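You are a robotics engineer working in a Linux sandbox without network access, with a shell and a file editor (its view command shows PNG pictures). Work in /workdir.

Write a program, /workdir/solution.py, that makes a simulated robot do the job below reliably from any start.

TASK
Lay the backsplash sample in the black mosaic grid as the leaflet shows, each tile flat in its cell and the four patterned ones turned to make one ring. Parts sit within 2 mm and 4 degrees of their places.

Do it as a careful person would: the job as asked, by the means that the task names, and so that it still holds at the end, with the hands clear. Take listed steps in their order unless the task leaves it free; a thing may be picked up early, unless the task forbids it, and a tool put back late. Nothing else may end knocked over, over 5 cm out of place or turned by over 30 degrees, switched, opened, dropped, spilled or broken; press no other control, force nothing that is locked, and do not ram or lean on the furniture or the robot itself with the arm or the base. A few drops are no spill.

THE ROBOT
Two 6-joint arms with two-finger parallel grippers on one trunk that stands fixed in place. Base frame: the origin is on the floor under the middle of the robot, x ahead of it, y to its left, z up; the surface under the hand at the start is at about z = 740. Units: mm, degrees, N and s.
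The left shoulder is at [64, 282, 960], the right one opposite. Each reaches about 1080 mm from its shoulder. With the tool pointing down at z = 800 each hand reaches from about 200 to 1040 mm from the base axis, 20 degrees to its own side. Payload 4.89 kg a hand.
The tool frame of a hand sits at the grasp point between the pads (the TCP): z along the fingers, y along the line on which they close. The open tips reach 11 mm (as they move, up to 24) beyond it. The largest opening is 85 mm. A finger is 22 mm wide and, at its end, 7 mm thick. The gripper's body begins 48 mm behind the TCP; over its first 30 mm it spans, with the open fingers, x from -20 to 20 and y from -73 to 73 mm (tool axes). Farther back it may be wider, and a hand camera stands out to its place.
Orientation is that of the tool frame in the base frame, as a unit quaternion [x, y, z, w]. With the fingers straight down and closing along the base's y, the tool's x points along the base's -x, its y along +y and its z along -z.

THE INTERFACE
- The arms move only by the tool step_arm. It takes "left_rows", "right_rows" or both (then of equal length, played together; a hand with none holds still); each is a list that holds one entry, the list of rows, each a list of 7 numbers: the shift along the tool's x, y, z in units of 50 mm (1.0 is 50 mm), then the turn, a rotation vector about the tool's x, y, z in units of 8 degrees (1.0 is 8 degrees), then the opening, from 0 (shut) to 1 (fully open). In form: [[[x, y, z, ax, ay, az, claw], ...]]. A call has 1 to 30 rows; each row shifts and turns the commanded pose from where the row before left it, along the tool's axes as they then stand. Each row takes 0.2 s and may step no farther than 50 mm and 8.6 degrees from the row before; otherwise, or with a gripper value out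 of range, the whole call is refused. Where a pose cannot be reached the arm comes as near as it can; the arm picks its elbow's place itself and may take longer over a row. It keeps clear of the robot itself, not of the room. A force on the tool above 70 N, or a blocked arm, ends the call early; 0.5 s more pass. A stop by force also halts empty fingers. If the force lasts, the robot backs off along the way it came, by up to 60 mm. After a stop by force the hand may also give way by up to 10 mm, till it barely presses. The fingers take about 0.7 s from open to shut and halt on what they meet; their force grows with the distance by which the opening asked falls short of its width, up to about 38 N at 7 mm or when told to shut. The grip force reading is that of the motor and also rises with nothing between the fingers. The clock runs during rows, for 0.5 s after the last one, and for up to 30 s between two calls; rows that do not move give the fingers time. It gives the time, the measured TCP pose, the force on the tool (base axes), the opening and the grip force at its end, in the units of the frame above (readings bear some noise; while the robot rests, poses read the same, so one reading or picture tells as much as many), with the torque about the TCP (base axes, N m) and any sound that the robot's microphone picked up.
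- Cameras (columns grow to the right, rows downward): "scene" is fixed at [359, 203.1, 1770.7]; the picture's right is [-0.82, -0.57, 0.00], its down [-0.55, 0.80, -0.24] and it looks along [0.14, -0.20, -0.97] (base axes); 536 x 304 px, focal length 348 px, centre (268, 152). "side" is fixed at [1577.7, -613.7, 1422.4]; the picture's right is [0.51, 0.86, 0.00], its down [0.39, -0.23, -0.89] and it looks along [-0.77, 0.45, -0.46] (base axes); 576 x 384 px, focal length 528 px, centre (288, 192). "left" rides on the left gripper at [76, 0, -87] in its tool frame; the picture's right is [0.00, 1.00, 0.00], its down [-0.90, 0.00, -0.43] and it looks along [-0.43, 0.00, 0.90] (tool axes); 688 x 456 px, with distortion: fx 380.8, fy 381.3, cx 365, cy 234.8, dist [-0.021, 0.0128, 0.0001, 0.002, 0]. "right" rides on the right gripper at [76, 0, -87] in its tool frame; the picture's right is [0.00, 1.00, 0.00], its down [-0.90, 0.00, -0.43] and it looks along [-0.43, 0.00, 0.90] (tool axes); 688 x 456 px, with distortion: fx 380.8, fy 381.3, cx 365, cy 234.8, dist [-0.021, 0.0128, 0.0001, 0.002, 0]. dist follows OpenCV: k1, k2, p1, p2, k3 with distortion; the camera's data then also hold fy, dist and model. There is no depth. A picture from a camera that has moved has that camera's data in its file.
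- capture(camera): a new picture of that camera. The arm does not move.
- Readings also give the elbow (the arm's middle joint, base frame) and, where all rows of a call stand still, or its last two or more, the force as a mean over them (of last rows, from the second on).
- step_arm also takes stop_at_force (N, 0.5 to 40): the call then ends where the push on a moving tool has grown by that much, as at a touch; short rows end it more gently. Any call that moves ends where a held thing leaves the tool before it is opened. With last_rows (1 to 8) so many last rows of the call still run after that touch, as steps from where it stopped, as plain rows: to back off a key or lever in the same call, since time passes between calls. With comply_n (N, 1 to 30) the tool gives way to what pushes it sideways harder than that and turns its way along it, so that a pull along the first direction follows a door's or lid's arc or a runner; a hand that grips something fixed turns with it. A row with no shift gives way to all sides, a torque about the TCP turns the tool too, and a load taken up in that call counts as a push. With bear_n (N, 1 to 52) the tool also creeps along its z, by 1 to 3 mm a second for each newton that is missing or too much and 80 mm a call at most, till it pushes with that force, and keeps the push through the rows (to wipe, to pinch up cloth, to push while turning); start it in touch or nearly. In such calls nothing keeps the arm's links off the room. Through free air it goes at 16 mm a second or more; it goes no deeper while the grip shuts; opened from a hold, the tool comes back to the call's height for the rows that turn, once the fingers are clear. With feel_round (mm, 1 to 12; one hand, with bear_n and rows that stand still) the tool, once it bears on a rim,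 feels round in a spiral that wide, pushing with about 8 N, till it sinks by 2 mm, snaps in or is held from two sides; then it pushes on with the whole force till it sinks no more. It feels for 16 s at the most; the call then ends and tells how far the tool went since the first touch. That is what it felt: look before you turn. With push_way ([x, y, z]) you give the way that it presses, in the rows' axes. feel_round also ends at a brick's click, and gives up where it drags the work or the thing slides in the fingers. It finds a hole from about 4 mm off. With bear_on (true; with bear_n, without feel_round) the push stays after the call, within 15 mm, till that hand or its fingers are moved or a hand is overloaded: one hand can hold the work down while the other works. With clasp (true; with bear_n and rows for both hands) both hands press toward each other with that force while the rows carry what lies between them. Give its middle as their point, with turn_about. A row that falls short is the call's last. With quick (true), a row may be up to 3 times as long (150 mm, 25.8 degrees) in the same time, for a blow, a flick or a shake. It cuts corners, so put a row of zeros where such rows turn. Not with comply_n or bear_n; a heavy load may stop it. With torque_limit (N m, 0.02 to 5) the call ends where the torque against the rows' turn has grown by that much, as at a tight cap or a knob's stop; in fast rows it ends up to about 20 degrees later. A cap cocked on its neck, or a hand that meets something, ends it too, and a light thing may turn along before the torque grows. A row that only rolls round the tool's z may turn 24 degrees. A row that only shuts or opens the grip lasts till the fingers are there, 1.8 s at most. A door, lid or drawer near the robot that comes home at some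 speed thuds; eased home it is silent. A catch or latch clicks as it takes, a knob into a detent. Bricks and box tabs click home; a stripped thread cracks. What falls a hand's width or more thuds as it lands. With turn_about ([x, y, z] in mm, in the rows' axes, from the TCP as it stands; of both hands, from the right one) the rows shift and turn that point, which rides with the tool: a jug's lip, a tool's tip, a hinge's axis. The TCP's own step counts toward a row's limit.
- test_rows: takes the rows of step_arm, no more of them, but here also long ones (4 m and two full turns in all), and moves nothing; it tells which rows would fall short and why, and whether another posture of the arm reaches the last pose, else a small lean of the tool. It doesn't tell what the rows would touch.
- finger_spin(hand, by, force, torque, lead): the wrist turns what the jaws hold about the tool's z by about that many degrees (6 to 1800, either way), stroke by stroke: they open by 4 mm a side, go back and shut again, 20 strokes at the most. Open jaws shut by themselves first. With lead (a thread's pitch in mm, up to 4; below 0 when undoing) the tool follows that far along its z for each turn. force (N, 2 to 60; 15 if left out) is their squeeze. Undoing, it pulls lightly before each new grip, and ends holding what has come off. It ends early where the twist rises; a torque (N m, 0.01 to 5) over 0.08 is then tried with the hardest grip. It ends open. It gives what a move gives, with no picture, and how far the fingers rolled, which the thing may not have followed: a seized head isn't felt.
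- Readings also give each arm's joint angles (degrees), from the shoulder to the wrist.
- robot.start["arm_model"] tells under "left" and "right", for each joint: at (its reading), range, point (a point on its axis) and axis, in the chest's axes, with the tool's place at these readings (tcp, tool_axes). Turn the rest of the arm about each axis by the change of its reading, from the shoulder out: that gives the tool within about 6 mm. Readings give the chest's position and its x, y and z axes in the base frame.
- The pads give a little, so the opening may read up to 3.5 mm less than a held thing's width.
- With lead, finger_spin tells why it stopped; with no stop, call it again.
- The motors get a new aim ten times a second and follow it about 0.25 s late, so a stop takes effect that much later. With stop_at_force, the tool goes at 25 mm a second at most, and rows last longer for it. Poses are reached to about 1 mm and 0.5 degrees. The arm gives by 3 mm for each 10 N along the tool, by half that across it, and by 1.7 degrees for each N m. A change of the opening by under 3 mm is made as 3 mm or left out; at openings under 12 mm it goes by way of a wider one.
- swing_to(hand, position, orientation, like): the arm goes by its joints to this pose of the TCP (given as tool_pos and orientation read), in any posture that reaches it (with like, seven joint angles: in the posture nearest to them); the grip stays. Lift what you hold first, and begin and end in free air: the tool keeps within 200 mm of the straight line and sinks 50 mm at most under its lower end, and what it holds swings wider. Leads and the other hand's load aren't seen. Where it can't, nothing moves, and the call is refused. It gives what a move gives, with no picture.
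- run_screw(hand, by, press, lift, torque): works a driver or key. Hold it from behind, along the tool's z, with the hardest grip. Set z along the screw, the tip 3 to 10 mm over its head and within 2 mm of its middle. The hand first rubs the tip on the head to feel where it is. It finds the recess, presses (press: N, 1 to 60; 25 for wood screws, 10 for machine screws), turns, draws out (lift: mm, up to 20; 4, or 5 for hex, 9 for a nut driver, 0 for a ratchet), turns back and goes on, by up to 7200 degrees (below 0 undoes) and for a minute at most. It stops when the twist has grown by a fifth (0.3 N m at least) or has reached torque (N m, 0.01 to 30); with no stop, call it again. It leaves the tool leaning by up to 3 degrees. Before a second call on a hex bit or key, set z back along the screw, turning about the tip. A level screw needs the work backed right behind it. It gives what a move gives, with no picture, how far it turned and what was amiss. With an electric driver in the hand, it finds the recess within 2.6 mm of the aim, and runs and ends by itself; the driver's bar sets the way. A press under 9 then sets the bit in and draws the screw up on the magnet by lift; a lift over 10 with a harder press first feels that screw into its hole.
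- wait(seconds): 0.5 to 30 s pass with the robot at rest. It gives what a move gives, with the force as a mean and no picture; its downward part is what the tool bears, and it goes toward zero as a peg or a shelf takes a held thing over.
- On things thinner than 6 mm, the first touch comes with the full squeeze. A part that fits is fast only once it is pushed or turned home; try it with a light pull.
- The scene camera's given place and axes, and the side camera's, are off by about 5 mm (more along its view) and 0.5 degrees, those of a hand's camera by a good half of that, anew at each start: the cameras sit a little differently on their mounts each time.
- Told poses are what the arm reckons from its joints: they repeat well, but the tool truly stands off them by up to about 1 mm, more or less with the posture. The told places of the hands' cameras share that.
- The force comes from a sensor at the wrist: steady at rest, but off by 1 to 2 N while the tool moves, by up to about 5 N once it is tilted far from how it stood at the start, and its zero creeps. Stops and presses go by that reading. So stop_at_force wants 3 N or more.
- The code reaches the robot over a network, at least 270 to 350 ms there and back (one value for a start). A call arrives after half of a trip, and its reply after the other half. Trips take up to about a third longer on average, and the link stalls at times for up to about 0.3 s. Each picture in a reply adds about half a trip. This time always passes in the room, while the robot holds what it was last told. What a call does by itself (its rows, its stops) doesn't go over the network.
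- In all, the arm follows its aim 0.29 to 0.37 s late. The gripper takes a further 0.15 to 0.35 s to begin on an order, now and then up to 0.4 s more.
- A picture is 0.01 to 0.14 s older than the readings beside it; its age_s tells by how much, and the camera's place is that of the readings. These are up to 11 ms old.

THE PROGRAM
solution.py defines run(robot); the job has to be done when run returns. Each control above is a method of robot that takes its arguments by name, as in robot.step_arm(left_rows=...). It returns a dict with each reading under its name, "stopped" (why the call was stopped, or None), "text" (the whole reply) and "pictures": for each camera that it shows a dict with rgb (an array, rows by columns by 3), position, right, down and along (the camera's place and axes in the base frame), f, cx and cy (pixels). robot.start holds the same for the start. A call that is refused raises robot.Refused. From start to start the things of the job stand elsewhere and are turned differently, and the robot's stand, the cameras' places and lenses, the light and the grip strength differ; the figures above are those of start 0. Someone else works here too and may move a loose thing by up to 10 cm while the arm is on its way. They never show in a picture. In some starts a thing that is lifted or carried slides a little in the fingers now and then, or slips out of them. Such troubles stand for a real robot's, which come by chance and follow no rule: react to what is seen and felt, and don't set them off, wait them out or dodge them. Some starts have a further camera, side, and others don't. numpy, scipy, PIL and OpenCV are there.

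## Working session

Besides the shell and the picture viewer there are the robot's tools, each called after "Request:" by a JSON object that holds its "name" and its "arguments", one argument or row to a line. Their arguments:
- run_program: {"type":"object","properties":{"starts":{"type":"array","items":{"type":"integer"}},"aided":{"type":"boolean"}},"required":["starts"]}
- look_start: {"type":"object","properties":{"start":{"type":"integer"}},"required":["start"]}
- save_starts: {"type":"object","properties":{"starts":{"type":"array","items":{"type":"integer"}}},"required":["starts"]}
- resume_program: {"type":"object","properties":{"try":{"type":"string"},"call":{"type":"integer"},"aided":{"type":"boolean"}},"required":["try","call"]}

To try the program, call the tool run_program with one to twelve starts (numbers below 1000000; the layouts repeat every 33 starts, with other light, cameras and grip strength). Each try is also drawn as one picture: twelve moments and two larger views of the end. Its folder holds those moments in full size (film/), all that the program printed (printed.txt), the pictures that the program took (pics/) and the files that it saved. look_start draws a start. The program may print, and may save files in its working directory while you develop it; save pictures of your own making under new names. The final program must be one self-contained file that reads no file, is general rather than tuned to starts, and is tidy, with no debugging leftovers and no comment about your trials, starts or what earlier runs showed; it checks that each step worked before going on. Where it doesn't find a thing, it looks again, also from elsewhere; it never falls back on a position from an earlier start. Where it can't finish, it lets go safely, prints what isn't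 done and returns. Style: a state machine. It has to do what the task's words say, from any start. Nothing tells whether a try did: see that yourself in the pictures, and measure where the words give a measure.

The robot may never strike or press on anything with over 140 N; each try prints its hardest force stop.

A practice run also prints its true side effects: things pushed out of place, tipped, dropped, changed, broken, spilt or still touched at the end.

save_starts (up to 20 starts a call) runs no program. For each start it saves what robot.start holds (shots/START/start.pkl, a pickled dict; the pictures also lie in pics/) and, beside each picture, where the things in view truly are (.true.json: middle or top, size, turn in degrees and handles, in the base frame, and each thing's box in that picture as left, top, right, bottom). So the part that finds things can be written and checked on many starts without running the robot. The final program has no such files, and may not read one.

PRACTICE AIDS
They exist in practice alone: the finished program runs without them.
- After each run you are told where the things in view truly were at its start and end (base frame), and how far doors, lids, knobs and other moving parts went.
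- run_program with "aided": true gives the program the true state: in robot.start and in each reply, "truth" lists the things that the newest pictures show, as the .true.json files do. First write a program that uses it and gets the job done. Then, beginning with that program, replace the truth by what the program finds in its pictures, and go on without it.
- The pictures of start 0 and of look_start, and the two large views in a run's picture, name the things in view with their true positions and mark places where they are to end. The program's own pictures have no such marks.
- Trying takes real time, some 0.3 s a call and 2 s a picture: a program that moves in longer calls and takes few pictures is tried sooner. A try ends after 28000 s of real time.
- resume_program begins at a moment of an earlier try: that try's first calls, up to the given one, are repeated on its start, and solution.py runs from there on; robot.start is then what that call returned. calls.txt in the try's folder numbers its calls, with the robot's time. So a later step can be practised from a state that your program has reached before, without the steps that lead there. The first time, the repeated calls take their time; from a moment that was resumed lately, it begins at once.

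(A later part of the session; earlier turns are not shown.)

Request:
{"name": "run_program", "arguments": {
  "starts": [33,35,40,41,44,46,49,50,53,54,60,61],
  "aided": true
}}

```text
start 33: the program ran to its end; ended at 53 s after 30 calls; force stops 0; side effects: none; picture: runs/009_start33/film.png
truly, at the start (base frame, mm): mosaic grid middle [594.0, 42.0, 750.0], turned 0.0 degrees; patterned tile middle [370.0, -16.0, 745.0], turned -4.0 degrees; long white tile middle [405.0, 104.0, 745.0], turned 67.0 degrees; green tile middle [391.0, -95.0, 745.0], turned -83.0 degrees; blue liner tile middle [246.0, -37.0, 748.0], turned 52.0 degrees; patterned tile middle [762.0, -18.0, 745.0], turned 53.0 degrees; long white tile middle [754.0, 98.0, 745.0], turned 90.0 degrees; green tile middle [941.0, -30.0, 745.0], turned 108.0 degrees; blue liner tile middle [871.0, -126.0, 748.0], turned 165.0 degrees; patterned tile middle [241.0, 152.0, 745.0], turned 165.0 degrees; long white tile middle [323.0, 98.0, 745.0], turned 90.0 degrees; green tile middle [323.0, -86.0, 745.0], turned 0.0 degrees; blue liner tile middle [386.0, 215.0, 748.0], turned 1.0 degrees; patterned tile middle [860.0, -37.0, 745.0], turned 163.0 degrees; long white tile middle [860.0, 100.0, 745.0], turned 97.0 degrees; green tile middle [941.0, 154.0, 745.0], turned 88.0 degrees
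truly, at the end (base frame, mm): mosaic grid middle [594.0, 42.0, 750.0], turned 0.0 degrees; patterned tile middle [370.0, -16.0, 745.0], turned -4.0 degrees; long white tile middle [405.0, 104.0, 745.0], turned 67.0 degrees; green tile middle [391.0, -95.0, 745.0], turned -83.0 degrees; blue liner tile middle [246.0, -37.0, 748.0], turned 52.0 degrees; patterned tile middle [762.0, -18.0, 745.0], turned 53.0 degrees; long white tile middle [754.0, 98.0, 745.0], turned 90.0 degrees; green tile middle [941.0, -30.0, 745.0], turned 108.0 degrees; blue liner tile middle [871.0, -126.0, 748.0], turned 165.0 degrees; patterned tile middle [241.0, 152.0, 745.0], turned 165.0 degrees; long white tile middle [323.0, 98.0, 745.0], turned 90.0 degrees; green tile middle [323.0, -86.0, 745.0], turned 0.0 degrees; blue liner tile middle [386.0, 215.0, 748.0], turned 1.0 degrees; patterned tile middle [860.0, -37.0, 745.0], turned 163.0 degrees; long white tile middle [860.0, 100.0, 745.0], turned 97.0 degrees; green tile middle [941.0, 154.0, 745.0], turned 88.0 degrees

start 35: the program ran to its end; ended at 49 s after 30 calls; force stops 0; side effects: none; picture: runs/009_start35/film.png
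truly, at the start (base frame, mm): mosaic grid middle [730.0, -4.0, 750.0], turned -47.0 degrees; patterned tile middle [542.0, 59.0, 745.0], turned -33.0 degrees; long white tile middle [620.0, 136.0, 745.0], turned 44.0 degrees; green tile middle [458.0, 25.0, 745.0], turned -45.0 degrees; blue liner tile middle [496.0, 198.0, 748.0], turned 36.0 degrees; patterned tile middle [849.0, -234.0, 745.0], turned 50.0 degrees; long white tile middle [877.0, -123.0, 745.0], turned -167.0 degrees; green tile middle [742.0, -262.0, 745.0], turned -103.0 degrees; blue liner tile middle [914.0, -280.0, 748.0], turned -137.0 degrees; patterned tile middle [490.0, 109.0, 745.0], turned 42.0 degrees; long white tile middle [580.0, 195.0, 745.0], turned 45.0 degrees; green tile middle [656.0, 261.0, 745.0], turned -35.0 degrees; blue liner tile middle [732.0, 321.0, 748.0], turned 37.0 degrees; patterned tile middle [648.0, -191.0, 745.0], turned -55.0 degrees; long white tile middle [1041.0, -247.0, 745.0], turned 111.0 degrees; green tile middle [809.0, -317.0, 745.0], turned -9.0 degrees
truly, at the end (base frame, mm): mosaic grid middle [730.0, -4.0, 750.0], turned -47.0 degrees; patterned tile middle [542.0, 59.0, 745.0], turned -33.0 degrees; long white tile middle [620.0, 136.0, 745.0], turned 44.0 degrees; green tile middle [458.0, 25.0, 745.0], turned -45.0 degrees; blue liner tile middle [496.0, 198.0, 748.0], turned 36.0 degrees; patterned tile middle [849.0, -234.0, 745.0], turned 50.0 degrees; long white tile middle [877.0, -123.0, 745.0], turned -167.0 degrees; green tile middle [742.0, -262.0, 745.0], turned -103.0 degrees; blue liner tile middle [914.0, -280.0, 748.0], turned -137.0 degrees; patterned tile middle [490.0, 109.0, 745.0], turned 42.0 degrees; long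 white tile middle [580.0, 195.0, 745.0], turned 45.0 degrees; green tile middle [656.0, 261.0, 745.0], turned -35.0 degrees; blue liner tile middle [732.0, 321.0, 748.0], turned 37.0 degrees; patterned tile middle [648.0, -191.0, 745.0], turned -55.0 degrees; long white tile middle [1041.0, -247.0, 745.0], turned 111.0 degrees; green tile middle [809.0, -317.0, 745.0], turned -9.0 degrees

start 40: the program ran to its end; ended at 50 s after 30 calls; force stops 0; side effects: none; picture: runs/009_start40/film.png
truly, at the start (base frame, mm): mosaic grid middle [578.0, 60.0, 750.0], turned 0.0 degrees; patterned tile middle [406.0, -3.0, 745.0], turned -76.0 degrees; long white tile middle [402.0, 98.0, 745.0], turned 90.0 degrees; green tile middle [615.0, -115.0, 745.0], turned -1.0 degrees; blue liner tile middle [258.0, -98.0, 748.0], turned 85.0 degrees; patterned tile middle [746.0, -72.0, 745.0], turned 114.0 degrees; long white tile middle [758.0, 113.0, 745.0], turned 92.0 degrees; green tile middle [843.0, -96.0, 745.0], turned 46.0 degrees; blue liner tile middle [956.0, 125.0, 748.0], turned -78.0 degrees; patterned tile middle [263.0, -1.0, 745.0], turned 71.0 degrees; long white tile middle [280.0, 87.0, 745.0], turned -160.0 degrees; green tile middle [347.0, -102.0, 745.0], turned 6.0 degrees; blue liner tile middle [356.0, 212.0, 748.0], turned 30.0 degrees; patterned tile middle [748.0, 20.0, 745.0], turned 179.0 degrees; long white tile middle [851.0, 191.0, 745.0], turned 68.0 degrees; green tile middle [924.0, -94.0, 745.0], turned 107.0 degrees
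truly, at the end (base frame, mm): mosaic grid middle [578.0, 60.0, 750.0], turned 0.0 degrees; patterned tile middle [406.0, -3.0, 745.0], turned -76.0 degrees; long white tile middle [402.0, 98.0, 745.0], turned 90.0 degrees; green tile middle [615.0, -115.0, 745.0], turned -1.0 degrees; blue liner tile middle [258.0, -98.0, 748.0], turned 85.0 degrees; patterned tile middle [746.0, -72.0, 745.0], turned 114.0 degrees; long white tile middle [758.0, 113.0, 745.0], turned 92.0 degrees; green tile middle [843.0, -96.0, 745.0], turned 46.0 degrees; blue liner tile middle [956.0, 125.0, 748.0], turned -78.0 degrees; patterned tile middle [263.0, -1.0, 745.0], turned 71.0 degrees; long white tile middle [280.0, 87.0, 745.0], turned -160.0 degrees; green tile middle [347.0, -102.0, 745.0], turned 6.0 degrees; blue liner tile middle [356.0, 212.0, 748.0], turned 30.0 degrees; patterned tile middle [748.0, 20.0, 745.0], turned 179.0 degrees; long white tile middle [851.0, 191.0, 745.0], turned 68.0 degrees; green tile middle [924.0, -94.0, 745.0], turned 107.0 degrees

start 41: the program ran to its end; ended at 50 s after 30 calls; force stops 0; side effects: none; picture: runs/009_start41/film.png
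truly, at the start (base frame, mm): mosaic grid middle [567.0, 59.0, 750.0], turned 2.0 degrees; patterned tile middle [400.0, -17.0, 745.0], turned -5.0 degrees; long white tile middle [400.0, 104.0, 745.0], turned 92.0 degrees; green tile middle [379.0, -105.0, 745.0], turned 13.0 degrees; blue liner tile middle [245.0, -41.0, 748.0], turned 97.0 degrees; patterned tile middle [749.0, -78.0, 745.0], turned -171.0 degrees; long white tile middle [984.0, 144.0, 745.0], turned 136.0 degrees; green tile middle [920.0, -31.0, 745.0], turned 85.0 degrees; blue liner tile middle [937.0, -104.0, 748.0], turned -164.0 degrees; patterned tile middle [308.0, 29.0, 745.0], turned -84.0 degrees; long white tile middle [307.0, 148.0, 745.0], turned 89.0 degrees; green tile middle [307.0, -87.0, 745.0], turned 2.0 degrees; blue liner tile middle [238.0, 87.0, 748.0], turned 85.0 degrees; patterned tile middle [751.0, 11.0, 745.0], turned 47.0 degrees; long white tile middle [844.0, 167.0, 745.0], turned 86.0 degrees; green tile middle [836.0, -109.0, 745.0], turned 172.0 degrees
truly, at the end (base frame, mm): mosaic grid middle [567.0, 59.0, 750.0], turned 2.0 degrees; patterned tile middle [400.0, -17.0, 745.0], turned -5.0 degrees; long white tile middle [400.0, 104.0, 745.0], turned 92.0 degrees; green tile middle [379.0, -105.0, 745.0], turned 13.0 degrees; blue liner tile middle [245.0, -41.0, 748.0], turned 97.0 degrees; patterned tile middle [749.0, -78.0, 745.0], turned -171.0 degrees; long white tile middle [984.0, 144.0, 745.0], turned 136.0 degrees; green tile middle [920.0, -31.0, 745.0], turned 85.0 degrees; blue liner tile middle [937.0, -104.0, 748.0], turned -164.0 degrees; patterned tile middle [308.0, 29.0, 745.0], turned -84.0 degrees; long white tile middle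 [307.0, 148.0, 745.0], turned 89.0 degrees; green tile middle [307.0, -87.0, 745.0], turned 2.0 degrees; blue liner tile middle [238.0, 87.0, 748.0], turned 85.0 degrees; patterned tile middle [751.0, 11.0, 745.0], turned 47.0 degrees; long white tile middle [844.0, 167.0, 745.0], turned 86.0 degrees; green tile middle [836.0, -109.0, 745.0], turned 172.0 degrees

start 44: the program ran to its end; ended at 47 s after 30 calls; force stops 0; side effects: none; picture: runs/009_start44/film.png
truly, at the start (base frame, mm): mosaic grid middle [734.0, -13.0, 750.0], turned -45.0 degrees; patterned tile middle [571.0, 49.0, 745.0], turned 53.0 degrees; long white tile middle [628.0, 131.0, 745.0], turned 38.0 degrees; green tile middle [500.0, 106.0, 745.0], turned -45.0 degrees; blue liner tile middle [471.0, 180.0, 748.0], turned 27.0 degrees; patterned tile middle [678.0, -219.0, 745.0], turned -117.0 degrees; long white tile middle [862.0, -141.0, 745.0], turned 46.0 degrees; green tile middle [780.0, -204.0, 745.0], turned -120.0 degrees; blue liner tile middle [952.0, -262.0, 748.0], turned 60.0 degrees; patterned tile middle [540.0, 251.0, 745.0], turned -57.0 degrees; long white tile middle [581.0, 194.0, 745.0], turned 45.0 degrees; green tile middle [465.0, 13.0, 745.0], turned -39.0 degrees; blue liner tile middle [633.0, 267.0, 748.0], turned -62.0 degrees; patterned tile middle [947.0, -36.0, 745.0], turned -49.0 degrees; long white tile middle [1008.0, -146.0, 745.0], turned 53.0 degrees; green tile middle [846.0, -259.0, 745.0], turned 145.0 degrees
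truly, at the end (base frame, mm): mosaic grid middle [734.0, -13.0, 750.0], turned -45.0 degrees; patterned tile middle [571.0, 49.0, 745.0], turned 53.0 degrees; long white tile middle [628.0, 131.0, 745.0], turned 38.0 degrees; green tile middle [500.0, 106.0, 745.0], turned -45.0 degrees; blue liner tile middle [471.0, 180.0, 748.0], turned 27.0 degrees; patterned tile middle [678.0, -219.0, 745.0], turned -117.0 degrees; long white tile middle [862.0, -141.0, 745.0], turned 46.0 degrees; green tile middle [780.0, -204.0, 745.0], turned -120.0 degrees; blue liner tile middle [952.0, -262.0, 748.0], turned 60.0 degrees; patterned tile middle [540.0, 251.0, 745.0], turned -57.0 degrees; long white tile middle [581.0, 194.0, 745.0], turned 45.0 degrees; green tile middle [465.0, 13.0, 745.0], turned -39.0 degrees; blue liner tile middle [633.0, 267.0, 748.0], turned -62.0 degrees; patterned tile middle [947.0, -36.0, 745.0], turned -49.0 degrees; long white tile middle [1008.0, -146.0, 745.0], turned 53.0 degrees; green tile middle [846.0, -259.0, 745.0], turned 145.0 degrees

start 46: the program ran to its end; ended at 51 s after 30 calls; force stops 0; side effects: none; picture: runs/009_start46/film.png
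truly, at the start (base frame, mm): mosaic grid middle [570.0, 75.0, 750.0], turned -5.0 degrees; patterned tile middle [402.0, -7.0, 745.0], turned 0.0 degrees; long white tile middle [402.0, 98.0, 745.0], turned 90.0 degrees; green tile middle [390.0, -84.0, 745.0], turned 88.0 degrees; blue liner tile middle [279.0, -63.0, 748.0], turned 29.0 degrees; patterned tile middle [767.0, 196.0, 745.0], turned -67.0 degrees; long white tile middle [803.0, 67.0, 745.0], turned 113.0 degrees; green tile middle [749.0, -104.0, 745.0], turned 0.0 degrees; blue liner tile middle [887.0, -13.0, 748.0], turned 92.0 degrees; patterned tile middle [645.0, -118.0, 745.0], turned -163.0 degrees; long white tile middle [322.0, 46.0, 745.0], turned -111.0 degrees; green tile middle [327.0, 174.0, 745.0], turned 78.0 degrees; blue liner tile middle [241.0, 145.0, 748.0], turned -114.0 degrees; patterned tile middle [980.0, 123.0, 745.0], turned 31.0 degrees; long white tile middle [871.0, 195.0, 745.0], turned 87.0 degrees; green tile middle [953.0, -18.0, 745.0], turned 100.0 degrees
truly, at the end (base frame, mm): mosaic grid middle [570.0, 75.0, 750.0], turned -5.0 degrees; patterned tile middle [402.0, -7.0, 745.0], turned 0.0 degrees; long white tile middle [402.0, 98.0, 745.0], turned 90.0 degrees; green tile middle [390.0, -84.0, 745.0], turned 88.0 degrees; blue liner tile middle [279.0, -63.0, 748.0], turned 29.0 degrees; patterned tile middle [767.0, 196.0, 745.0], turned -67.0 degrees; long white tile middle [803.0, 67.0, 745.0], turned 113.0 degrees; green tile middle [749.0, -104.0, 745.0], turned 0.0 degrees; blue liner tile middle [887.0, -13.0, 748.0], turned 92.0 degrees; patterned tile middle [645.0, -118.0, 745.0], turned -163.0 degrees; long white tile middle [322.0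, 46.0, 745.0], turned -111.0 degrees; green tile middle [327.0, 174.0, 745.0], turned 78.0 degrees; blue liner tile middle [241.0, 145.0, 748.0], turned -114.0 degrees; patterned tile middle [980.0, 123.0, 745.0], turned 31.0 degrees; long white tile middle [871.0, 195.0, 745.0], turned 87.0 degrees; green tile middle [953.0, -18.0, 745.0], turned 100.0 degrees

start 49: the program ran to its end; ended at 50 s after 30 calls; force stops 0; side effects: none; picture: runs/009_start49/film.png
truly, at the start (base frame, mm): mosaic grid middle [588.0, 87.0, 750.0], turned -1.0 degrees; patterned tile middle [334.0, -11.0, 745.0], turned 176.0 degrees; long white tile middle [409.0, 45.0, 745.0], turned 88.0 degrees; green tile middle [399.0, -92.0, 745.0], turned 89.0 degrees; blue liner tile middle [260.0, -80.0, 748.0], turned 102.0 degrees; patterned tile middle [759.0, -71.0, 745.0], turned 176.0 degrees; long white tile middle [779.0, 22.0, 745.0], turned 94.0 degrees; green tile middle [987.0, 105.0, 745.0], turned -143.0 degrees; blue liner tile middle [608.0, -105.0, 748.0], turned 22.0 degrees; patterned tile middle [336.0, 71.0, 745.0], turned -1.0 degrees; long white tile middle [391.0, 199.0, 745.0], turned -27.0 degrees; green tile middle [319.0, -99.0, 745.0], turned 4.0 degrees; blue liner tile middle [275.0, 187.0, 748.0], turned 86.0 degrees; patterned tile middle [882.0, -97.0, 745.0], turned -5.0 degrees; long white tile middle [865.0, 24.0, 745.0], turned 79.0 degrees; green tile middle [950.0, -20.0, 745.0], turned 162.0 degrees
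truly, at the end (base frame, mm): mosaic grid middle [588.0, 87.0, 750.0], turned -1.0 degrees; patterned tile middle [334.0, -11.0, 745.0], turned 176.0 degrees; long white tile middle [409.0, 45.0, 745.0], turned 88.0 degrees; green tile middle [399.0, -92.0, 745.0], turned 89.0 degrees; blue liner tile middle [260.0, -80.0, 748.0], turned 102.0 degrees; patterned tile middle [759.0, -71.0, 745.0], turned 176.0 degrees; long white tile middle [779.0, 22.0, 745.0], turned 94.0 degrees; green tile middle [987.0, 105.0, 745.0], turned -143.0 degrees; blue liner tile middle [608.0, -105.0, 748.0], turned 22.0 degrees; patterned tile middle [336.0, 71.0, 745.0], turned -1.0 degrees; long white tile middle [391.0, 199.0, 745.0], turned -27.0 degrees; green tile middle [319.0, -99.0, 745.0], turned 4.0 degrees; blue liner tile middle [275.0, 187.0, 748.0], turned 86.0 degrees; patterned tile middle [882.0, -97.0, 745.0], turned -5.0 degrees; long white tile middle [865.0, 24.0, 745.0], turned 79.0 degrees; green tile middle [950.0, -20.0, 745.0], turned 162.0 degrees

start 50: the program ran to its end; ended at 52 s after 30 calls; force stops 0; side effects: none; picture: runs/009_start50/film.png
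truly, at the start (base frame, mm): mosaic grid middle [628.0, 10.0, 750.0], turned 0.0 degrees; patterned tile middle [452.0, -36.0, 745.0], turned 24.0 degrees; long white tile middle [453.0, 77.0, 745.0], turned 91.0 degrees; green tile middle [454.0, -150.0, 745.0], turned -4.0 degrees; blue liner tile middle [282.0, -88.0, 748.0], turned 88.0 degrees; patterned tile middle [799.0, -39.0, 745.0], turned -52.0 degrees; long white tile middle [909.0, 2.0, 745.0], turned -176.0 degrees; green tile middle [819.0, -165.0, 745.0], turned -91.0 degrees; blue liner tile middle [1046.0, 69.0, 748.0], turned 97.0 degrees; patterned tile middle [337.0, -58.0, 745.0], turned 79.0 degrees; long white tile middle [374.0, 71.0, 745.0], turned 81.0 degrees; green tile middle [375.0, -148.0, 745.0], turned 60.0 degrees; blue liner tile middle [303.0, 134.0, 748.0], turned 82.0 degrees; patterned tile middle [960.0, -128.0, 745.0], turned -100.0 degrees; long white tile middle [921.0, 112.0, 745.0], turned -96.0 degrees; green tile middle [643.0, -168.0, 745.0], turned 0.0 degrees
truly, at the end (base frame, mm): mosaic grid middle [628.0, 10.0, 750.0], turned 0.0 degrees; patterned tile middle [452.0, -36.0, 745.0], turned 24.0 degrees; long white tile middle [453.0, 77.0, 745.0], turned 91.0 degrees; green tile middle [454.0, -150.0, 745.0], turned -4.0 degrees; blue liner tile middle [282.0, -88.0, 748.0], turned 88.0 degrees; patterned tile middle [799.0, -39.0, 745.0], turned -52.0 degrees; long white tile middle [909.0, 2.0, 745.0], turned -176.0 degrees; green tile middle [819.0, -165.0, 745.0], turned -91.0 degrees; blue liner tile middle [1046.0, 69.0, 748.0], turned 97.0 degrees; patterned tile middle [337.0, -58.0, 745.0], turned 79.0 degrees; long white tile middle [374.0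, 71.0, 745.0], turned 81.0 degrees; green tile middle [375.0, -148.0, 745.0], turned 60.0 degrees; blue liner tile middle [303.0, 134.0, 748.0], turned 82.0 degrees; patterned tile middle [960.0, -128.0, 745.0], turned -100.0 degrees; long white tile middle [921.0, 112.0, 745.0], turned -96.0 degrees; green tile middle [643.0, -168.0, 745.0], turned 0.0 degrees

start 53: the program ran to its end; ended at 50 s after 30 calls; force stops 0; side effects: none; picture: runs/009_start53/film.png
truly, at the start (base frame, mm): mosaic grid middle [747.0, 3.0, 750.0], turned -40.0 degrees; patterned tile middle [575.0, 85.0, 745.0], turned -36.0 degrees; long white tile middle [657.0, 168.0, 745.0], turned 40.0 degrees; green tile middle [519.0, -49.0, 745.0], turned -46.0 degrees; blue liner tile middle [414.0, 146.0, 748.0], turned 42.0 degrees; patterned tile middle [814.0, -192.0, 745.0], turned -50.0 degrees; long white tile middle [873.0, -116.0, 745.0], turned 47.0 degrees; green tile middle [684.0, -205.0, 745.0], turned -43.0 degrees; blue liner tile middle [1095.0, -243.0, 748.0], turned -13.0 degrees; patterned tile middle [516.0, 130.0, 745.0], turned 24.0 degrees; long white tile middle [589.0, 198.0, 745.0], turned 45.0 degrees; green tile middle [428.0, 55.0, 745.0], turned 127.0 degrees; blue liner tile middle [578.0, 271.0, 748.0], turned 46.0 degrees; patterned tile middle [613.0, -141.0, 745.0], turned 69.0 degrees; long white tile middle [905.0, -230.0, 745.0], turned -127.0 degrees; green tile middle [747.0, -255.0, 745.0], turned -50.0 degrees
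truly, at the end (base frame, mm): mosaic grid middle [747.0, 3.0, 750.0], turned -40.0 degrees; patterned tile middle [575.0, 85.0, 745.0], turned -36.0 degrees; long white tile middle [657.0, 168.0, 745.0], turned 40.0 degrees; green tile middle [519.0, -49.0, 745.0], turned -46.0 degrees; blue liner tile middle [414.0, 146.0, 748.0], turned 42.0 degrees; patterned tile middle [814.0, -192.0, 745.0], turned -50.0 degrees; long white tile middle [873.0, -116.0, 745.0], turned 47.0 degrees; green tile middle [684.0, -205.0, 745.0], turned -43.0 degrees; blue liner tile middle [1095.0, -243.0, 748.0], turned -13.0 degrees; patterned tile middle [516.0, 130.0, 745.0], turned 24.0 degrees; long white tile middle [589.0, 198.0, 745.0], turned 45.0 degrees; green tile middle [428.0, 55.0, 745.0], turned 127.0 degrees; blue liner tile middle [578.0, 271.0, 748.0], turned 46.0 degrees; patterned tile middle [613.0, -141.0, 745.0], turned 69.0 degrees; long white tile middle [905.0, -230.0, 745.0], turned -127.0 degrees; green tile middle [747.0, -255.0, 745.0], turned -50.0 degrees

start 54: the program ran to its end; ended at 53 s after 30 calls; force stops 0; side effects: none; picture: runs/009_start54/film.png
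truly, at the start (base frame, mm): mosaic grid middle [628.0, 10.0, 750.0], turned 0.0 degrees; patterned tile middle [344.0, 208.0, 745.0], turned -148.0 degrees; long white tile middle [461.0, -33.0, 745.0], turned -91.0 degrees; green tile middle [467.0, -132.0, 745.0], turned 88.0 degrees; blue liner tile middle [356.0, -188.0, 748.0], turned 3.0 degrees; patterned tile middle [714.0, -177.0, 745.0], turned -81.0 degrees; long white tile middle [808.0, 32.0, 745.0], turned 79.0 degrees; green tile middle [827.0, -129.0, 745.0], turned -59.0 degrees; blue liner tile middle [999.0, -126.0, 748.0], turned 76.0 degrees; patterned tile middle [430.0, 150.0, 745.0], turned -168.0 degrees; long white tile middle [369.0, 41.0, 745.0], turned 93.0 degrees; green tile middle [353.0, -77.0, 745.0], turned -11.0 degrees; blue liner tile middle [290.0, -13.0, 748.0], turned 94.0 degrees; patterned tile middle [1038.0, 87.0, 745.0], turned -36.0 degrees; long white tile middle [905.0, 124.0, 745.0], turned 89.0 degrees; green tile middle [923.0, -112.0, 745.0], turned -173.0 degrees
truly, at the end (base frame, mm): mosaic grid middle [628.0, 10.0, 750.0], turned 0.0 degrees; patterned tile middle [344.0, 208.0, 745.0], turned -148.0 degrees; long white tile middle [461.0, -33.0, 745.0], turned -91.0 degrees; green tile middle [467.0, -132.0, 745.0], turned 88.0 degrees; blue liner tile middle [356.0, -188.0, 748.0], turned 3.0 degrees; patterned tile middle [714.0, -177.0, 745.0], turned -81.0 degrees; long white tile middle [808.0, 32.0, 745.0], turned 79.0 degrees; green tile middle [827.0, -129.0, 745.0], turned -59.0 degrees; blue liner tile middle [999.0, -126.0, 748.0], turned 76.0 degrees; patterned tile middle [430.0, 150.0, 745.0], turned -168.0 degrees; long white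 tile middle [369.0, 41.0, 745.0], turned 93.0 degrees; green tile middle [353.0, -77.0, 745.0], turned -11.0 degrees; blue liner tile middle [290.0, -13.0, 748.0], turned 94.0 degrees; patterned tile middle [1038.0, 87.0, 745.0], turned -36.0 degrees; long white tile middle [905.0, 124.0, 745.0], turned 89.0 degrees; green tile middle [923.0, -112.0, 745.0], turned -173.0 degrees

start 60: the program ran to its end; ended at 49 s after 30 calls; force stops 0; side effects: none; picture: runs/009_start60/film.png
truly, at the start (base frame, mm): mosaic grid middle [578.0, -40.0, 750.0], turned 0.0 degrees; patterned tile middle [465.0, -225.0, 745.0], turned 5.0 degrees; long white tile middle [418.0, -63.0, 745.0], turned 93.0 degrees; green tile middle [392.0, -167.0, 745.0], turned 1.0 degrees; blue liner tile middle [249.0, -184.0, 748.0], turned 78.0 degrees; patterned tile middle [768.0, -43.0, 745.0], turned -69.0 degrees; long white tile middle [747.0, 99.0, 745.0], turned -94.0 degrees; green tile middle [770.0, -119.0, 745.0], turned 18.0 degrees; blue liner tile middle [997.0, 36.0, 748.0], turned -91.0 degrees; patterned tile middle [338.0, -63.0, 745.0], turned 15.0 degrees; long white tile middle [376.0, 77.0, 745.0], turned -76.0 degrees; green tile middle [318.0, -202.0, 745.0], turned 0.0 degrees; blue liner tile middle [293.0, 42.0, 748.0], turned -99.0 degrees; patterned tile middle [858.0, -63.0, 745.0], turned -164.0 degrees; long white tile middle [845.0, 55.0, 745.0], turned -87.0 degrees; green tile middle [934.0, -158.0, 745.0], turned -64.0 degrees
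truly, at the end (base frame, mm): mosaic grid middle [578.0, -40.0, 750.0], turned 0.0 degrees; patterned tile middle [465.0, -225.0, 745.0], turned 5.0 degrees; long white tile middle [418.0, -63.0, 745.0], turned 93.0 degrees; green tile middle [392.0, -167.0, 745.0], turned 1.0 degrees; blue liner tile middle [249.0, -184.0, 748.0], turned 78.0 degrees; patterned tile middle [768.0, -43.0, 745.0], turned -69.0 degrees; long white tile middle [747.0, 99.0, 745.0], turned -94.0 degrees; green tile middle [770.0, -119.0, 745.0], turned 18.0 degrees; blue liner tile middle [997.0, 36.0, 748.0], turned -91.0 degrees; patterned tile middle [338.0, -63.0, 745.0], turned 15.0 degrees; long white tile middle [376.0, 77.0, 745.0], turned -76.0 degrees; green tile middle [318.0, -202.0, 745.0], turned 0.0 degrees; blue liner tile middle [293.0, 42.0, 748.0], turned -99.0 degrees; patterned tile middle [858.0, -63.0, 745.0], turned -164.0 degrees; long white tile middle [845.0, 55.0, 745.0], turned -87.0 degrees; green tile middle [934.0, -158.0, 745.0], turned -64.0 degrees

start 61: the program ran to its end; ended at 50 s after 30 calls; force stops 0; side effects: none; picture: runs/009_start61/film.png
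truly, at the start (base frame, mm): mosaic grid middle [628.0, 10.0, 750.0], turned 0.0 degrees; patterned tile middle [458.0, -13.0, 745.0], turned 21.0 degrees; long white tile middle [448.0, 127.0, 745.0], turned -100.0 degrees; green tile middle [453.0, -107.0, 745.0], turned 6.0 degrees; blue liner tile middle [289.0, -124.0, 748.0], turned -85.0 degrees; patterned tile middle [1032.0, 72.0, 745.0], turned -161.0 degrees; long white tile middle [791.0, 129.0, 745.0], turned 84.0 degrees; green tile middle [820.0, -138.0, 745.0], turned -105.0 degrees; blue liner tile middle [1002.0, -141.0, 748.0], turned -93.0 degrees; patterned tile middle [368.0, -68.0, 745.0], turned 6.0 degrees; long white tile middle [373.0, 48.0, 745.0], turned 90.0 degrees; green tile middle [369.0, -156.0, 745.0], turned -35.0 degrees; blue liner tile middle [315.0, 109.0, 748.0], turned -93.0 degrees; patterned tile middle [915.0, -6.0, 745.0], turned 54.0 degrees; long white tile middle [908.0, 108.0, 745.0], turned 79.0 degrees; green tile middle [922.0, -119.0, 745.0], turned -83.0 degrees
truly, at the end (base frame, mm): mosaic grid middle [628.0, 10.0, 750.0], turned 0.0 degrees; patterned tile middle [458.0, -13.0, 745.0], turned 21.0 degrees; long white tile middle [448.0, 127.0, 745.0], turned -100.0 degrees; green tile middle [453.0, -107.0, 745.0], turned 6.0 degrees; blue liner tile middle [289.0, -124.0, 748.0], turned -85.0 degrees; patterned tile middle [1032.0, 72.0, 745.0], turned -161.0 degrees; long white tile middle [791.0, 129.0, 745.0], turned 84.0 degrees; green tile middle [820.0, -138.0, 745.0], turned -105.0 degrees; blue liner tile middle [1002.0, -141.0, 748.0], turned -93.0 degrees; patterned tile middle [368.0, -68.0, 745.0], turned 6.0 degrees; long white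 tile middle [373.0, 48.0, 745.0], turned 90.0 degrees; green tile middle [369.0, -156.0, 745.0], turned -35.0 degrees; blue liner tile middle [315.0, 109.0, 748.0], turned -93.0 degrees; patterned tile middle [915.0, -6.0, 745.0], turned 54.0 degrees; long white tile middle [908.0, 108.0, 745.0], turned 79.0 degrees; green tile middle [922.0, -119.0, 745.0], turned -83.0 degrees
```

```bash
cd /workdir; ls; ls dev dev/parts runs
```

```text
dev
pics
runs
shots
solution.py
start0
dev:
a.png
b.png
build.sh
cam0.py
collect.py
common.py
kin0.py
lib0.py
m0.png
m1.png
m2.png
parts
sol.py
t_rib.py
t_st.py

dev/parts:
10_base.py
20_view.py
40_room.py
50_arm.py

runs:
002_start1
004_start1
005_start1
006_start30
007_start10
007_start4
008_start0
008_start12
009_start33
009_start35
009_start40
009_start41
009_start44
009_start46
009_start49
009_start50
009_start53
009_start54
009_start60
009_start61
```

```bash
cd /workdir/dev; cat parts/10_base.py parts/20_view.py
```

```text
"""Lays the backsplash sample in the mosaic grid, in the leaflet's order.

Lengths are in mm and angles in radians. A pose of a tile or of the grid is
[x, y, z, roll, pitch, yaw] of its middle in the base frame.
"""
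import itertools
from dataclasses import dataclass, field

import cv2
import numpy as np
from scipy import ndimage
from scipy.spatial.transform import Rotation

DEG = np.pi / 180
UP = np.array([0.0, 0.0, 1.0])

# ---------------------------------------------------------------- the things

TABLE_Z = 740.0
GRID_SIZE = np.array([236.0, 276.0, 20.0])
GRID_FLOOR = 5.0        # heights over the grid's middle
GRID_RIDGE = 10.0
GRID_PLATE = 2.0
RIB_FOOT = 1.5          # half widths of a rib
RIB_CREST = 0.2


@dataclass(frozen=True)
class Kind:
    name: str
    size: tuple
    rounding: float
    turns: int          # in how many ways it looks the same from above


PATTERNED = Kind("patterned", (48.0, 48.0, 10.0), 1.5, 1)
WHITE = Kind("long white", (100.0, 48.0, 10.0), 1.5, 2)
GREEN = Kind("green", (48.0, 48.0, 10.0), 1.5, 4)
LINER = Kind("blue liner", (100.0, 16.0, 16.0), 3.0, 2)
KINDS = (PATTERNED, WHITE, GREEN, LINER)

# The leaflet's steps: kind, x, y and yaw in the grid. A patterned tile has its
# yellow corner at its own (-x, -y), so these yaws turn the arcs into one ring.
PLAN = (
    [(PATTERNED, 26 * sx, 26 * sy, q * 90 * DEG)
     for q, (sx, sy) in enumerate([(1, 1), (-1, 1), (-1, -1), (1, -1)])]
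    + [(WHITE, 0, 78 * s, 0.0) for s in (1, -1)]
    + [(WHITE, 78 * s, 0, 90 * DEG) for s in (1, -1)]
    + [(GREEN, 78 * sx, 78 * sy, 0.0) for sx in (1, -1) for sy in (1, -1)]
    + [(LINER, 52 * sx, 114 * sy, 0.0) for sx in (1, -1) for sy in (1, -1)]
)

RIBS = (
    [((104 * s, -124), (104 * s, 124)) for s in (1, -1)]
    + [((52 * s, -104), (52 * s, 104)) for s in (1, -1)]
    + [((0, 104 * s), (0, 124 * s)) for s in (1, -1)]
    + [((-104, y * s), (104, y * s)) for y in (52, 104, 124) for s in (1, -1)]
    + [((0, -52), (0, 52)), ((-52, 0), (52, 0))]
)

# ------------------------------------------------------------------ geometry


def unit(v):
    v = np.asarray(v, float)
    return v / np.maximum(np.linalg.norm(v, axis=-1, keepdims=True), 1e-12)


def wrap(angle, period=2 * np.pi):
    return (angle + period / 2) % period - period / 2


def heading(angle):
    return np.stack([np.cos(angle), np.sin(angle)], -1)


def turned(xy, angle):
    xy = np.asarray(xy, float)
    c, s = np.cos(angle), np.sin(angle)
    return np.stack([c * xy[..., 0] - s * xy[..., 1], s * xy[..., 0] + c * xy[..., 1]], -1)


def frame_of(pose):
    """The 4 x 4 matrix of a pose."""
    frame = np.eye(4)
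    frame[:3, :3] = Rotation.from_euler("xyz", pose[3:6]).as_matrix()
    frame[:3, 3] = pose[:3]
    return frame


def pose_of(frame):
    return np.r_[frame[:3, 3], Rotation.from_matrix(frame[:3, :3]).as_euler("xyz")]


def apply(frame, points):
    return points @ frame[:3, :3].T + frame[:3, 3]


def box(frame, size, centre=(0, 0, 0)):
    """A solid that can hide things from a camera."""
    return frame @ frame_of([*centre, 0, 0, 0]), np.asarray(size, float) / 2


def outline(xy, yaw, size, step=4.0):
    """Points round a rectangle."""
    a, b = size[0] / 2, size[1] / 2
    corners = np.array([(a, b), (-a, b), (-a, -b), (a, -b), (a, b)])
    points = [np.linspace(p, q, int(np.linalg.norm(q - p) / step) + 2)
              for p, q in zip(corners, corners[1:])]
    return np.asarray(xy[:2]) + turned(np.vstack(points), yaw)


def gap_to(points, pose, size):
    """How far the points lie outside a rectangle (negative inside)."""
    over = np.abs(turned(points - pose[:2], -pose[5])) - np.asarray(size[:2]) / 2
    return np.linalg.norm(np.maximum(over, 0), axis=-1) + np.minimum(over.max(-1), 0)


def tip_length(width):
    """How far the finger tips reach beyond the TCP at an opening."""
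    return np.interp(width, [0, 17, 34, 48, 60, 73, 85], [23.7, 23.8, 22.9, 21.2, 18.7, 15.3, 10.7])


def gripper_boxes(tool, width):
    tip, half = tip_length(width), width / 2
    boxes = []
    for s in (1, -1):
        boxes += [box(tool, (25, 9.5, 42), (0, s * (half + 3.7), tip - 20)),
                  box(tool, (22, 13, 50), (0, s * (half + 13), tip - 28)),
                  box(tool, (40, 80, 45), (0, s * (half + 36), tip - 58))]
    return boxes


def robust_solve(residuals, start, mean, sigma, scale, rounds=4):
    """Least squares that disregards outliers, with a prior on every unknown."""
    x = np.array(start, float)
    steps = np.minimum(sigma, 1.0) * 1e-3
    for _ in range(rounds):
        r = residuals(x)
        slopes = np.stack([(residuals(x + d) - r) / s for d, s in zip(np.diag(steps), steps)], 1)
        weight = 1 / (1 + (r / scale) ** 2) ** 2 / max(scale, 1.0) ** 2
        normal = slopes.T @ (slopes * weight[:, None]) + np.diag(1 / sigma ** 2)
        x -= np.linalg.solve(normal, slopes.T @ (weight * r) + (x - mean) / sigma ** 2)
    return x, np.sqrt(np.diag(np.linalg.inv(normal)))


# -------------------------------------------------------------------- seeing


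def camera_frame(picture):
    frame = np.eye(4)
    axes = np.array([picture["right"], picture["down"], picture["along"]], float).T
    frame[:3, :3] = Rotation.from_matrix(axes).as_matrix()
    frame[:3, 3] = picture["position"]
    return frame


class View:
    """A picture with its camera; `mount` corrects the camera's told place."""

    def __init__(self, picture, mount=np.zeros(6), tool=None, width=85.0):
        self.rgb = np.asarray(picture["rgb"], np.float32)
        self.grey = self.rgb.mean(2)
        self.focal = np.array([picture["f"], picture.get("fy", picture["f"])], float)
        self.centre = np.array([picture["cx"], picture["cy"]], float) - 0.5
        self.dist = np.array(picture.get("dist", np.zeros(5)), float)
        self.told = camera_frame(picture)
        self.tool = tool
        self.blockers = [] if tool is None else gripper_boxes(tool, width)
        self.remount(mount)

    def remount(self, mount):
        self.frame = self.told @ frame_of(mount)
        self.eye = self.frame[:3, 3]

    def depth(self, points):
        return (points - self.eye) @ self.frame[:3, 2]

    def project(self, points):
        local = (points - self.eye) @ self.frame[:3, :3]
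        z = np.maximum(local[..., 2], 1e-3)
        x, y = np.clip(local[..., 0] / z, -3, 3), np.clip(local[..., 1] / z, -3, 3)
        k1, k2, p1, p2, k3 = self.dist
        r = x * x + y * y
        radial = 1 + r * (k1 + r * (k2 + r * k3))
        bent = np.stack([x * radial + 2 * p1 * x * y + p2 * (r + 2 * x * x),
                         y * radial + 2 * p2 * x * y + p1 * (r + 2 * y * y)], -1)
        return bent * self.focal + self.centre

    def rays(self, pixels):
        """Directions through the pixels, each one mm deep."""
        matrix = np.array([[self.focal[0], 0, self.centre[0]], [0, self.focal[1], self.centre[1]], [0, 0, 1]])
        flat = cv2.undistortPoints(np.asarray(pixels, float).reshape(-1, 1, 2), matrix, self.dist)[:, 0]
        return np.c_[flat, np.ones(len(flat))] @ self.frame[:3, :3].T

    def sees(self, points, others=(), border=4):
        """Which points lie in the picture and behind none of the solids."""
        pixels = self.project(points)
        limit = np.array(self.grey.shape[::-1]) - 1 - border
        seen = (pixels >= border).all(-1) & (pixels <= limit).all(-1) & (self.depth(points) > 20)
        for frame, half in itertools.chain(self.blockers, others):
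            origin = (self.eye - frame[:3, 3]) @ frame[:3, :3]
            way = (points[seen] - self.eye) @ frame[:3, :3] + 1e-9
            a, b = (-half - origin) / way, (half - origin) / way
            enter, leave = np.minimum(a, b).max(-1), np.maximum(a, b).min(-1)
            seen[seen] = (enter > leave) | (enter > 1) | (leave < 0)
        return seen

    def sample(self, image, pixels):
        pixels = np.asarray(pixels, np.float32)
        return cv2.remap(image, pixels[..., 0], pixels[..., 1], cv2.INTER_LINEAR,
                         borderMode=cv2.BORDER_REPLICATE)


@dataclass
class Edges:
    """Points of a body's outline with the lines on which a picture shows them."""
    view: View
    points: np.ndarray
    found: np.ndarray
    normals: np.ndarray
    sought: int

    def misses(self, frame):
        return ((self.view.project(apply(frame, self.points)) - self.found) * self.normals).sum(-1)


def trace(view, frame, contour, contrast, reach, others):
    """Looks across a predicted outline for the nearest clear edge.

    The contour gives points, tangents and outward directions in the body's
    frame; `contrast` turns colour profiles into edge strengths (1 is clear).
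    """
    points, tangents, outward = contour
    seen = view.sees(apply(frame, points), others) & view.sees(apply(frame, points + outward), others)
    points, tangents, outward = points[seen], tangents[seen], outward[seen]
    if len(points) == 0:
        return Edges(view, points, points[:, :2], points[:, :2], 0)
    at = view.project(apply(frame, points))
    along = unit(view.project(apply(frame, points + tangents)) - at)
    normals = along[:, ::-1] * [1, -1]
    normals *= np.sign(((view.project(apply(frame, points + outward)) - at) * normals).sum(-1))[:, None]
    offsets = np.arange(-reach - 1.5, reach + 1.6, 0.5)
    across = at[:, None] + offsets[:, None] * normals[:, None]
    profiles = np.mean([view.sample(view.rgb, across + k * along[:, None]) for k in (-1.5, 0, 1.5)], 0)
    strength = contrast(profiles[:, :-4], profiles[:, 4:], points)
    offsets = offsets[2:-2]
    middle = strength[:, 1:-1]
    peaks = (middle >= strength[:, :-2]) & (middle > strength[:, 2:]) & (middle > 1)
    merit = np.where(peaks, np.sqrt(np.abs(middle)) * np.exp(-0.5 * (offsets[1:-1] / reach) ** 2), 0)
    rows, best = np.flatnonzero(merit.max(1) > 0), merit.argmax(1) + 1
    before, top, after = (strength[rows, best[rows] + k] for k in (-1, 0, 1))
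    shift = offsets[best[rows]] + 0.25 * (before - after) / (before - 2 * top + after)
    return Edges(view, points[rows], at[rows] + shift[:, None] * normals[rows], normals[rows], len(points))


@dataclass
class Fit:
    pose: np.ndarray
    spread: np.ndarray
    support: int        # outline points that the picture bears out
    share: float        # of those in sight
    edges: list


def fit_outline(views, contour_for, contrast, pose, sigma, slack, others=()):
    """Moves a body, at most about `slack` mm, till its outline meets the pictures'."""
    mean = np.array(pose, float)
    pose, spread, edges = mean, sigma, []
    for share in (1, 0.6, 0.35, 0, 0):
        frame, edges, scale = frame_of(pose), [], 0
        for view in views:
            reach = max(2.0, round(share * slack * view.focal[0] / np.linalg.norm(view.eye - pose[:3])))
            eye = (view.eye - frame[:3, 3]) @ frame[:3, :3]
            edges.append(trace(view, frame, contour_for(eye), contrast, reach, others))
            scale = max(scale, reach * 0.5)
        if sum(len(e.points) for e in edges) < 8:
            return Fit(mean, sigma, 0, 0.0, [])
        pose, spread = robust_solve(lambda x: np.concatenate([e.misses(frame_of(x)) for e in edges]),
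                                    pose, mean, sigma, scale, rounds=3)
    support = sum(int((np.abs(e.misses(frame_of(pose))) < 1.0).sum()) for e in edges)
    return Fit(pose, spread, support, support / sum(e.sought for e in edges), edges)


def line_contour(start, end, step, trim, outward, profile, eye):
    """One side of a long straight body: of its cross-section's corners, given
    as (outward, up), the one that stands out farthest as seen from the eye."""
    start, end = np.array([*start, 0.0]), np.array([*end, 0.0])
    tangent, length = unit(end - start), np.linalg.norm(end - start)
    eye_out, eye_up = (eye - start) @ outward, eye[2]
    out, up = max(profile, key=lambda c: (c[0] - eye_out) / (eye_up - c[1]))
    spots = np.linspace(trim, length - trim, max(2, int((length - 2 * trim) / step) + 1))
    points = start + spots[:, None] * tangent + out * outward + up * UP
    return points, np.tile(tangent, (len(spots), 1)), np.tile(outward, (len(spots), 1))


def grid_contour(eye):
    parts = []
    for start, end in RIBS:
        side = np.cross(unit(np.subtract([*end, 0], [*start, 0])), UP)
        for s in (1, -1):
            parts.append(line_contour(start, end, 5.0, 5.0, s * side,
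                                      [(RIB_FOOT, GRID_FLOOR), (RIB_CREST, GRID_RIDGE)], eye))
    a, b, c = GRID_SIZE / 2
    corners = [(a, b), (-a, b), (-a, -b), (a, -b), (a, b)]
    for start, end in zip(corners, corners[1:]):
        side = np.cross(unit(np.subtract([*end, 0], [*start, 0])), UP)
        parts.append(line_contour(start, end, 6.0, 5.0, side, [(0, -c), (0, GRID_PLATE)], eye))
    return tuple(np.vstack(p) for p in zip(*parts))


def dark_to_light(inner, outer, _points):
    inner, outer = inner.mean(-1), outer.mean(-1)
    return (outer - inner) / 7.0 * (outer > 1.15 * inner)
```

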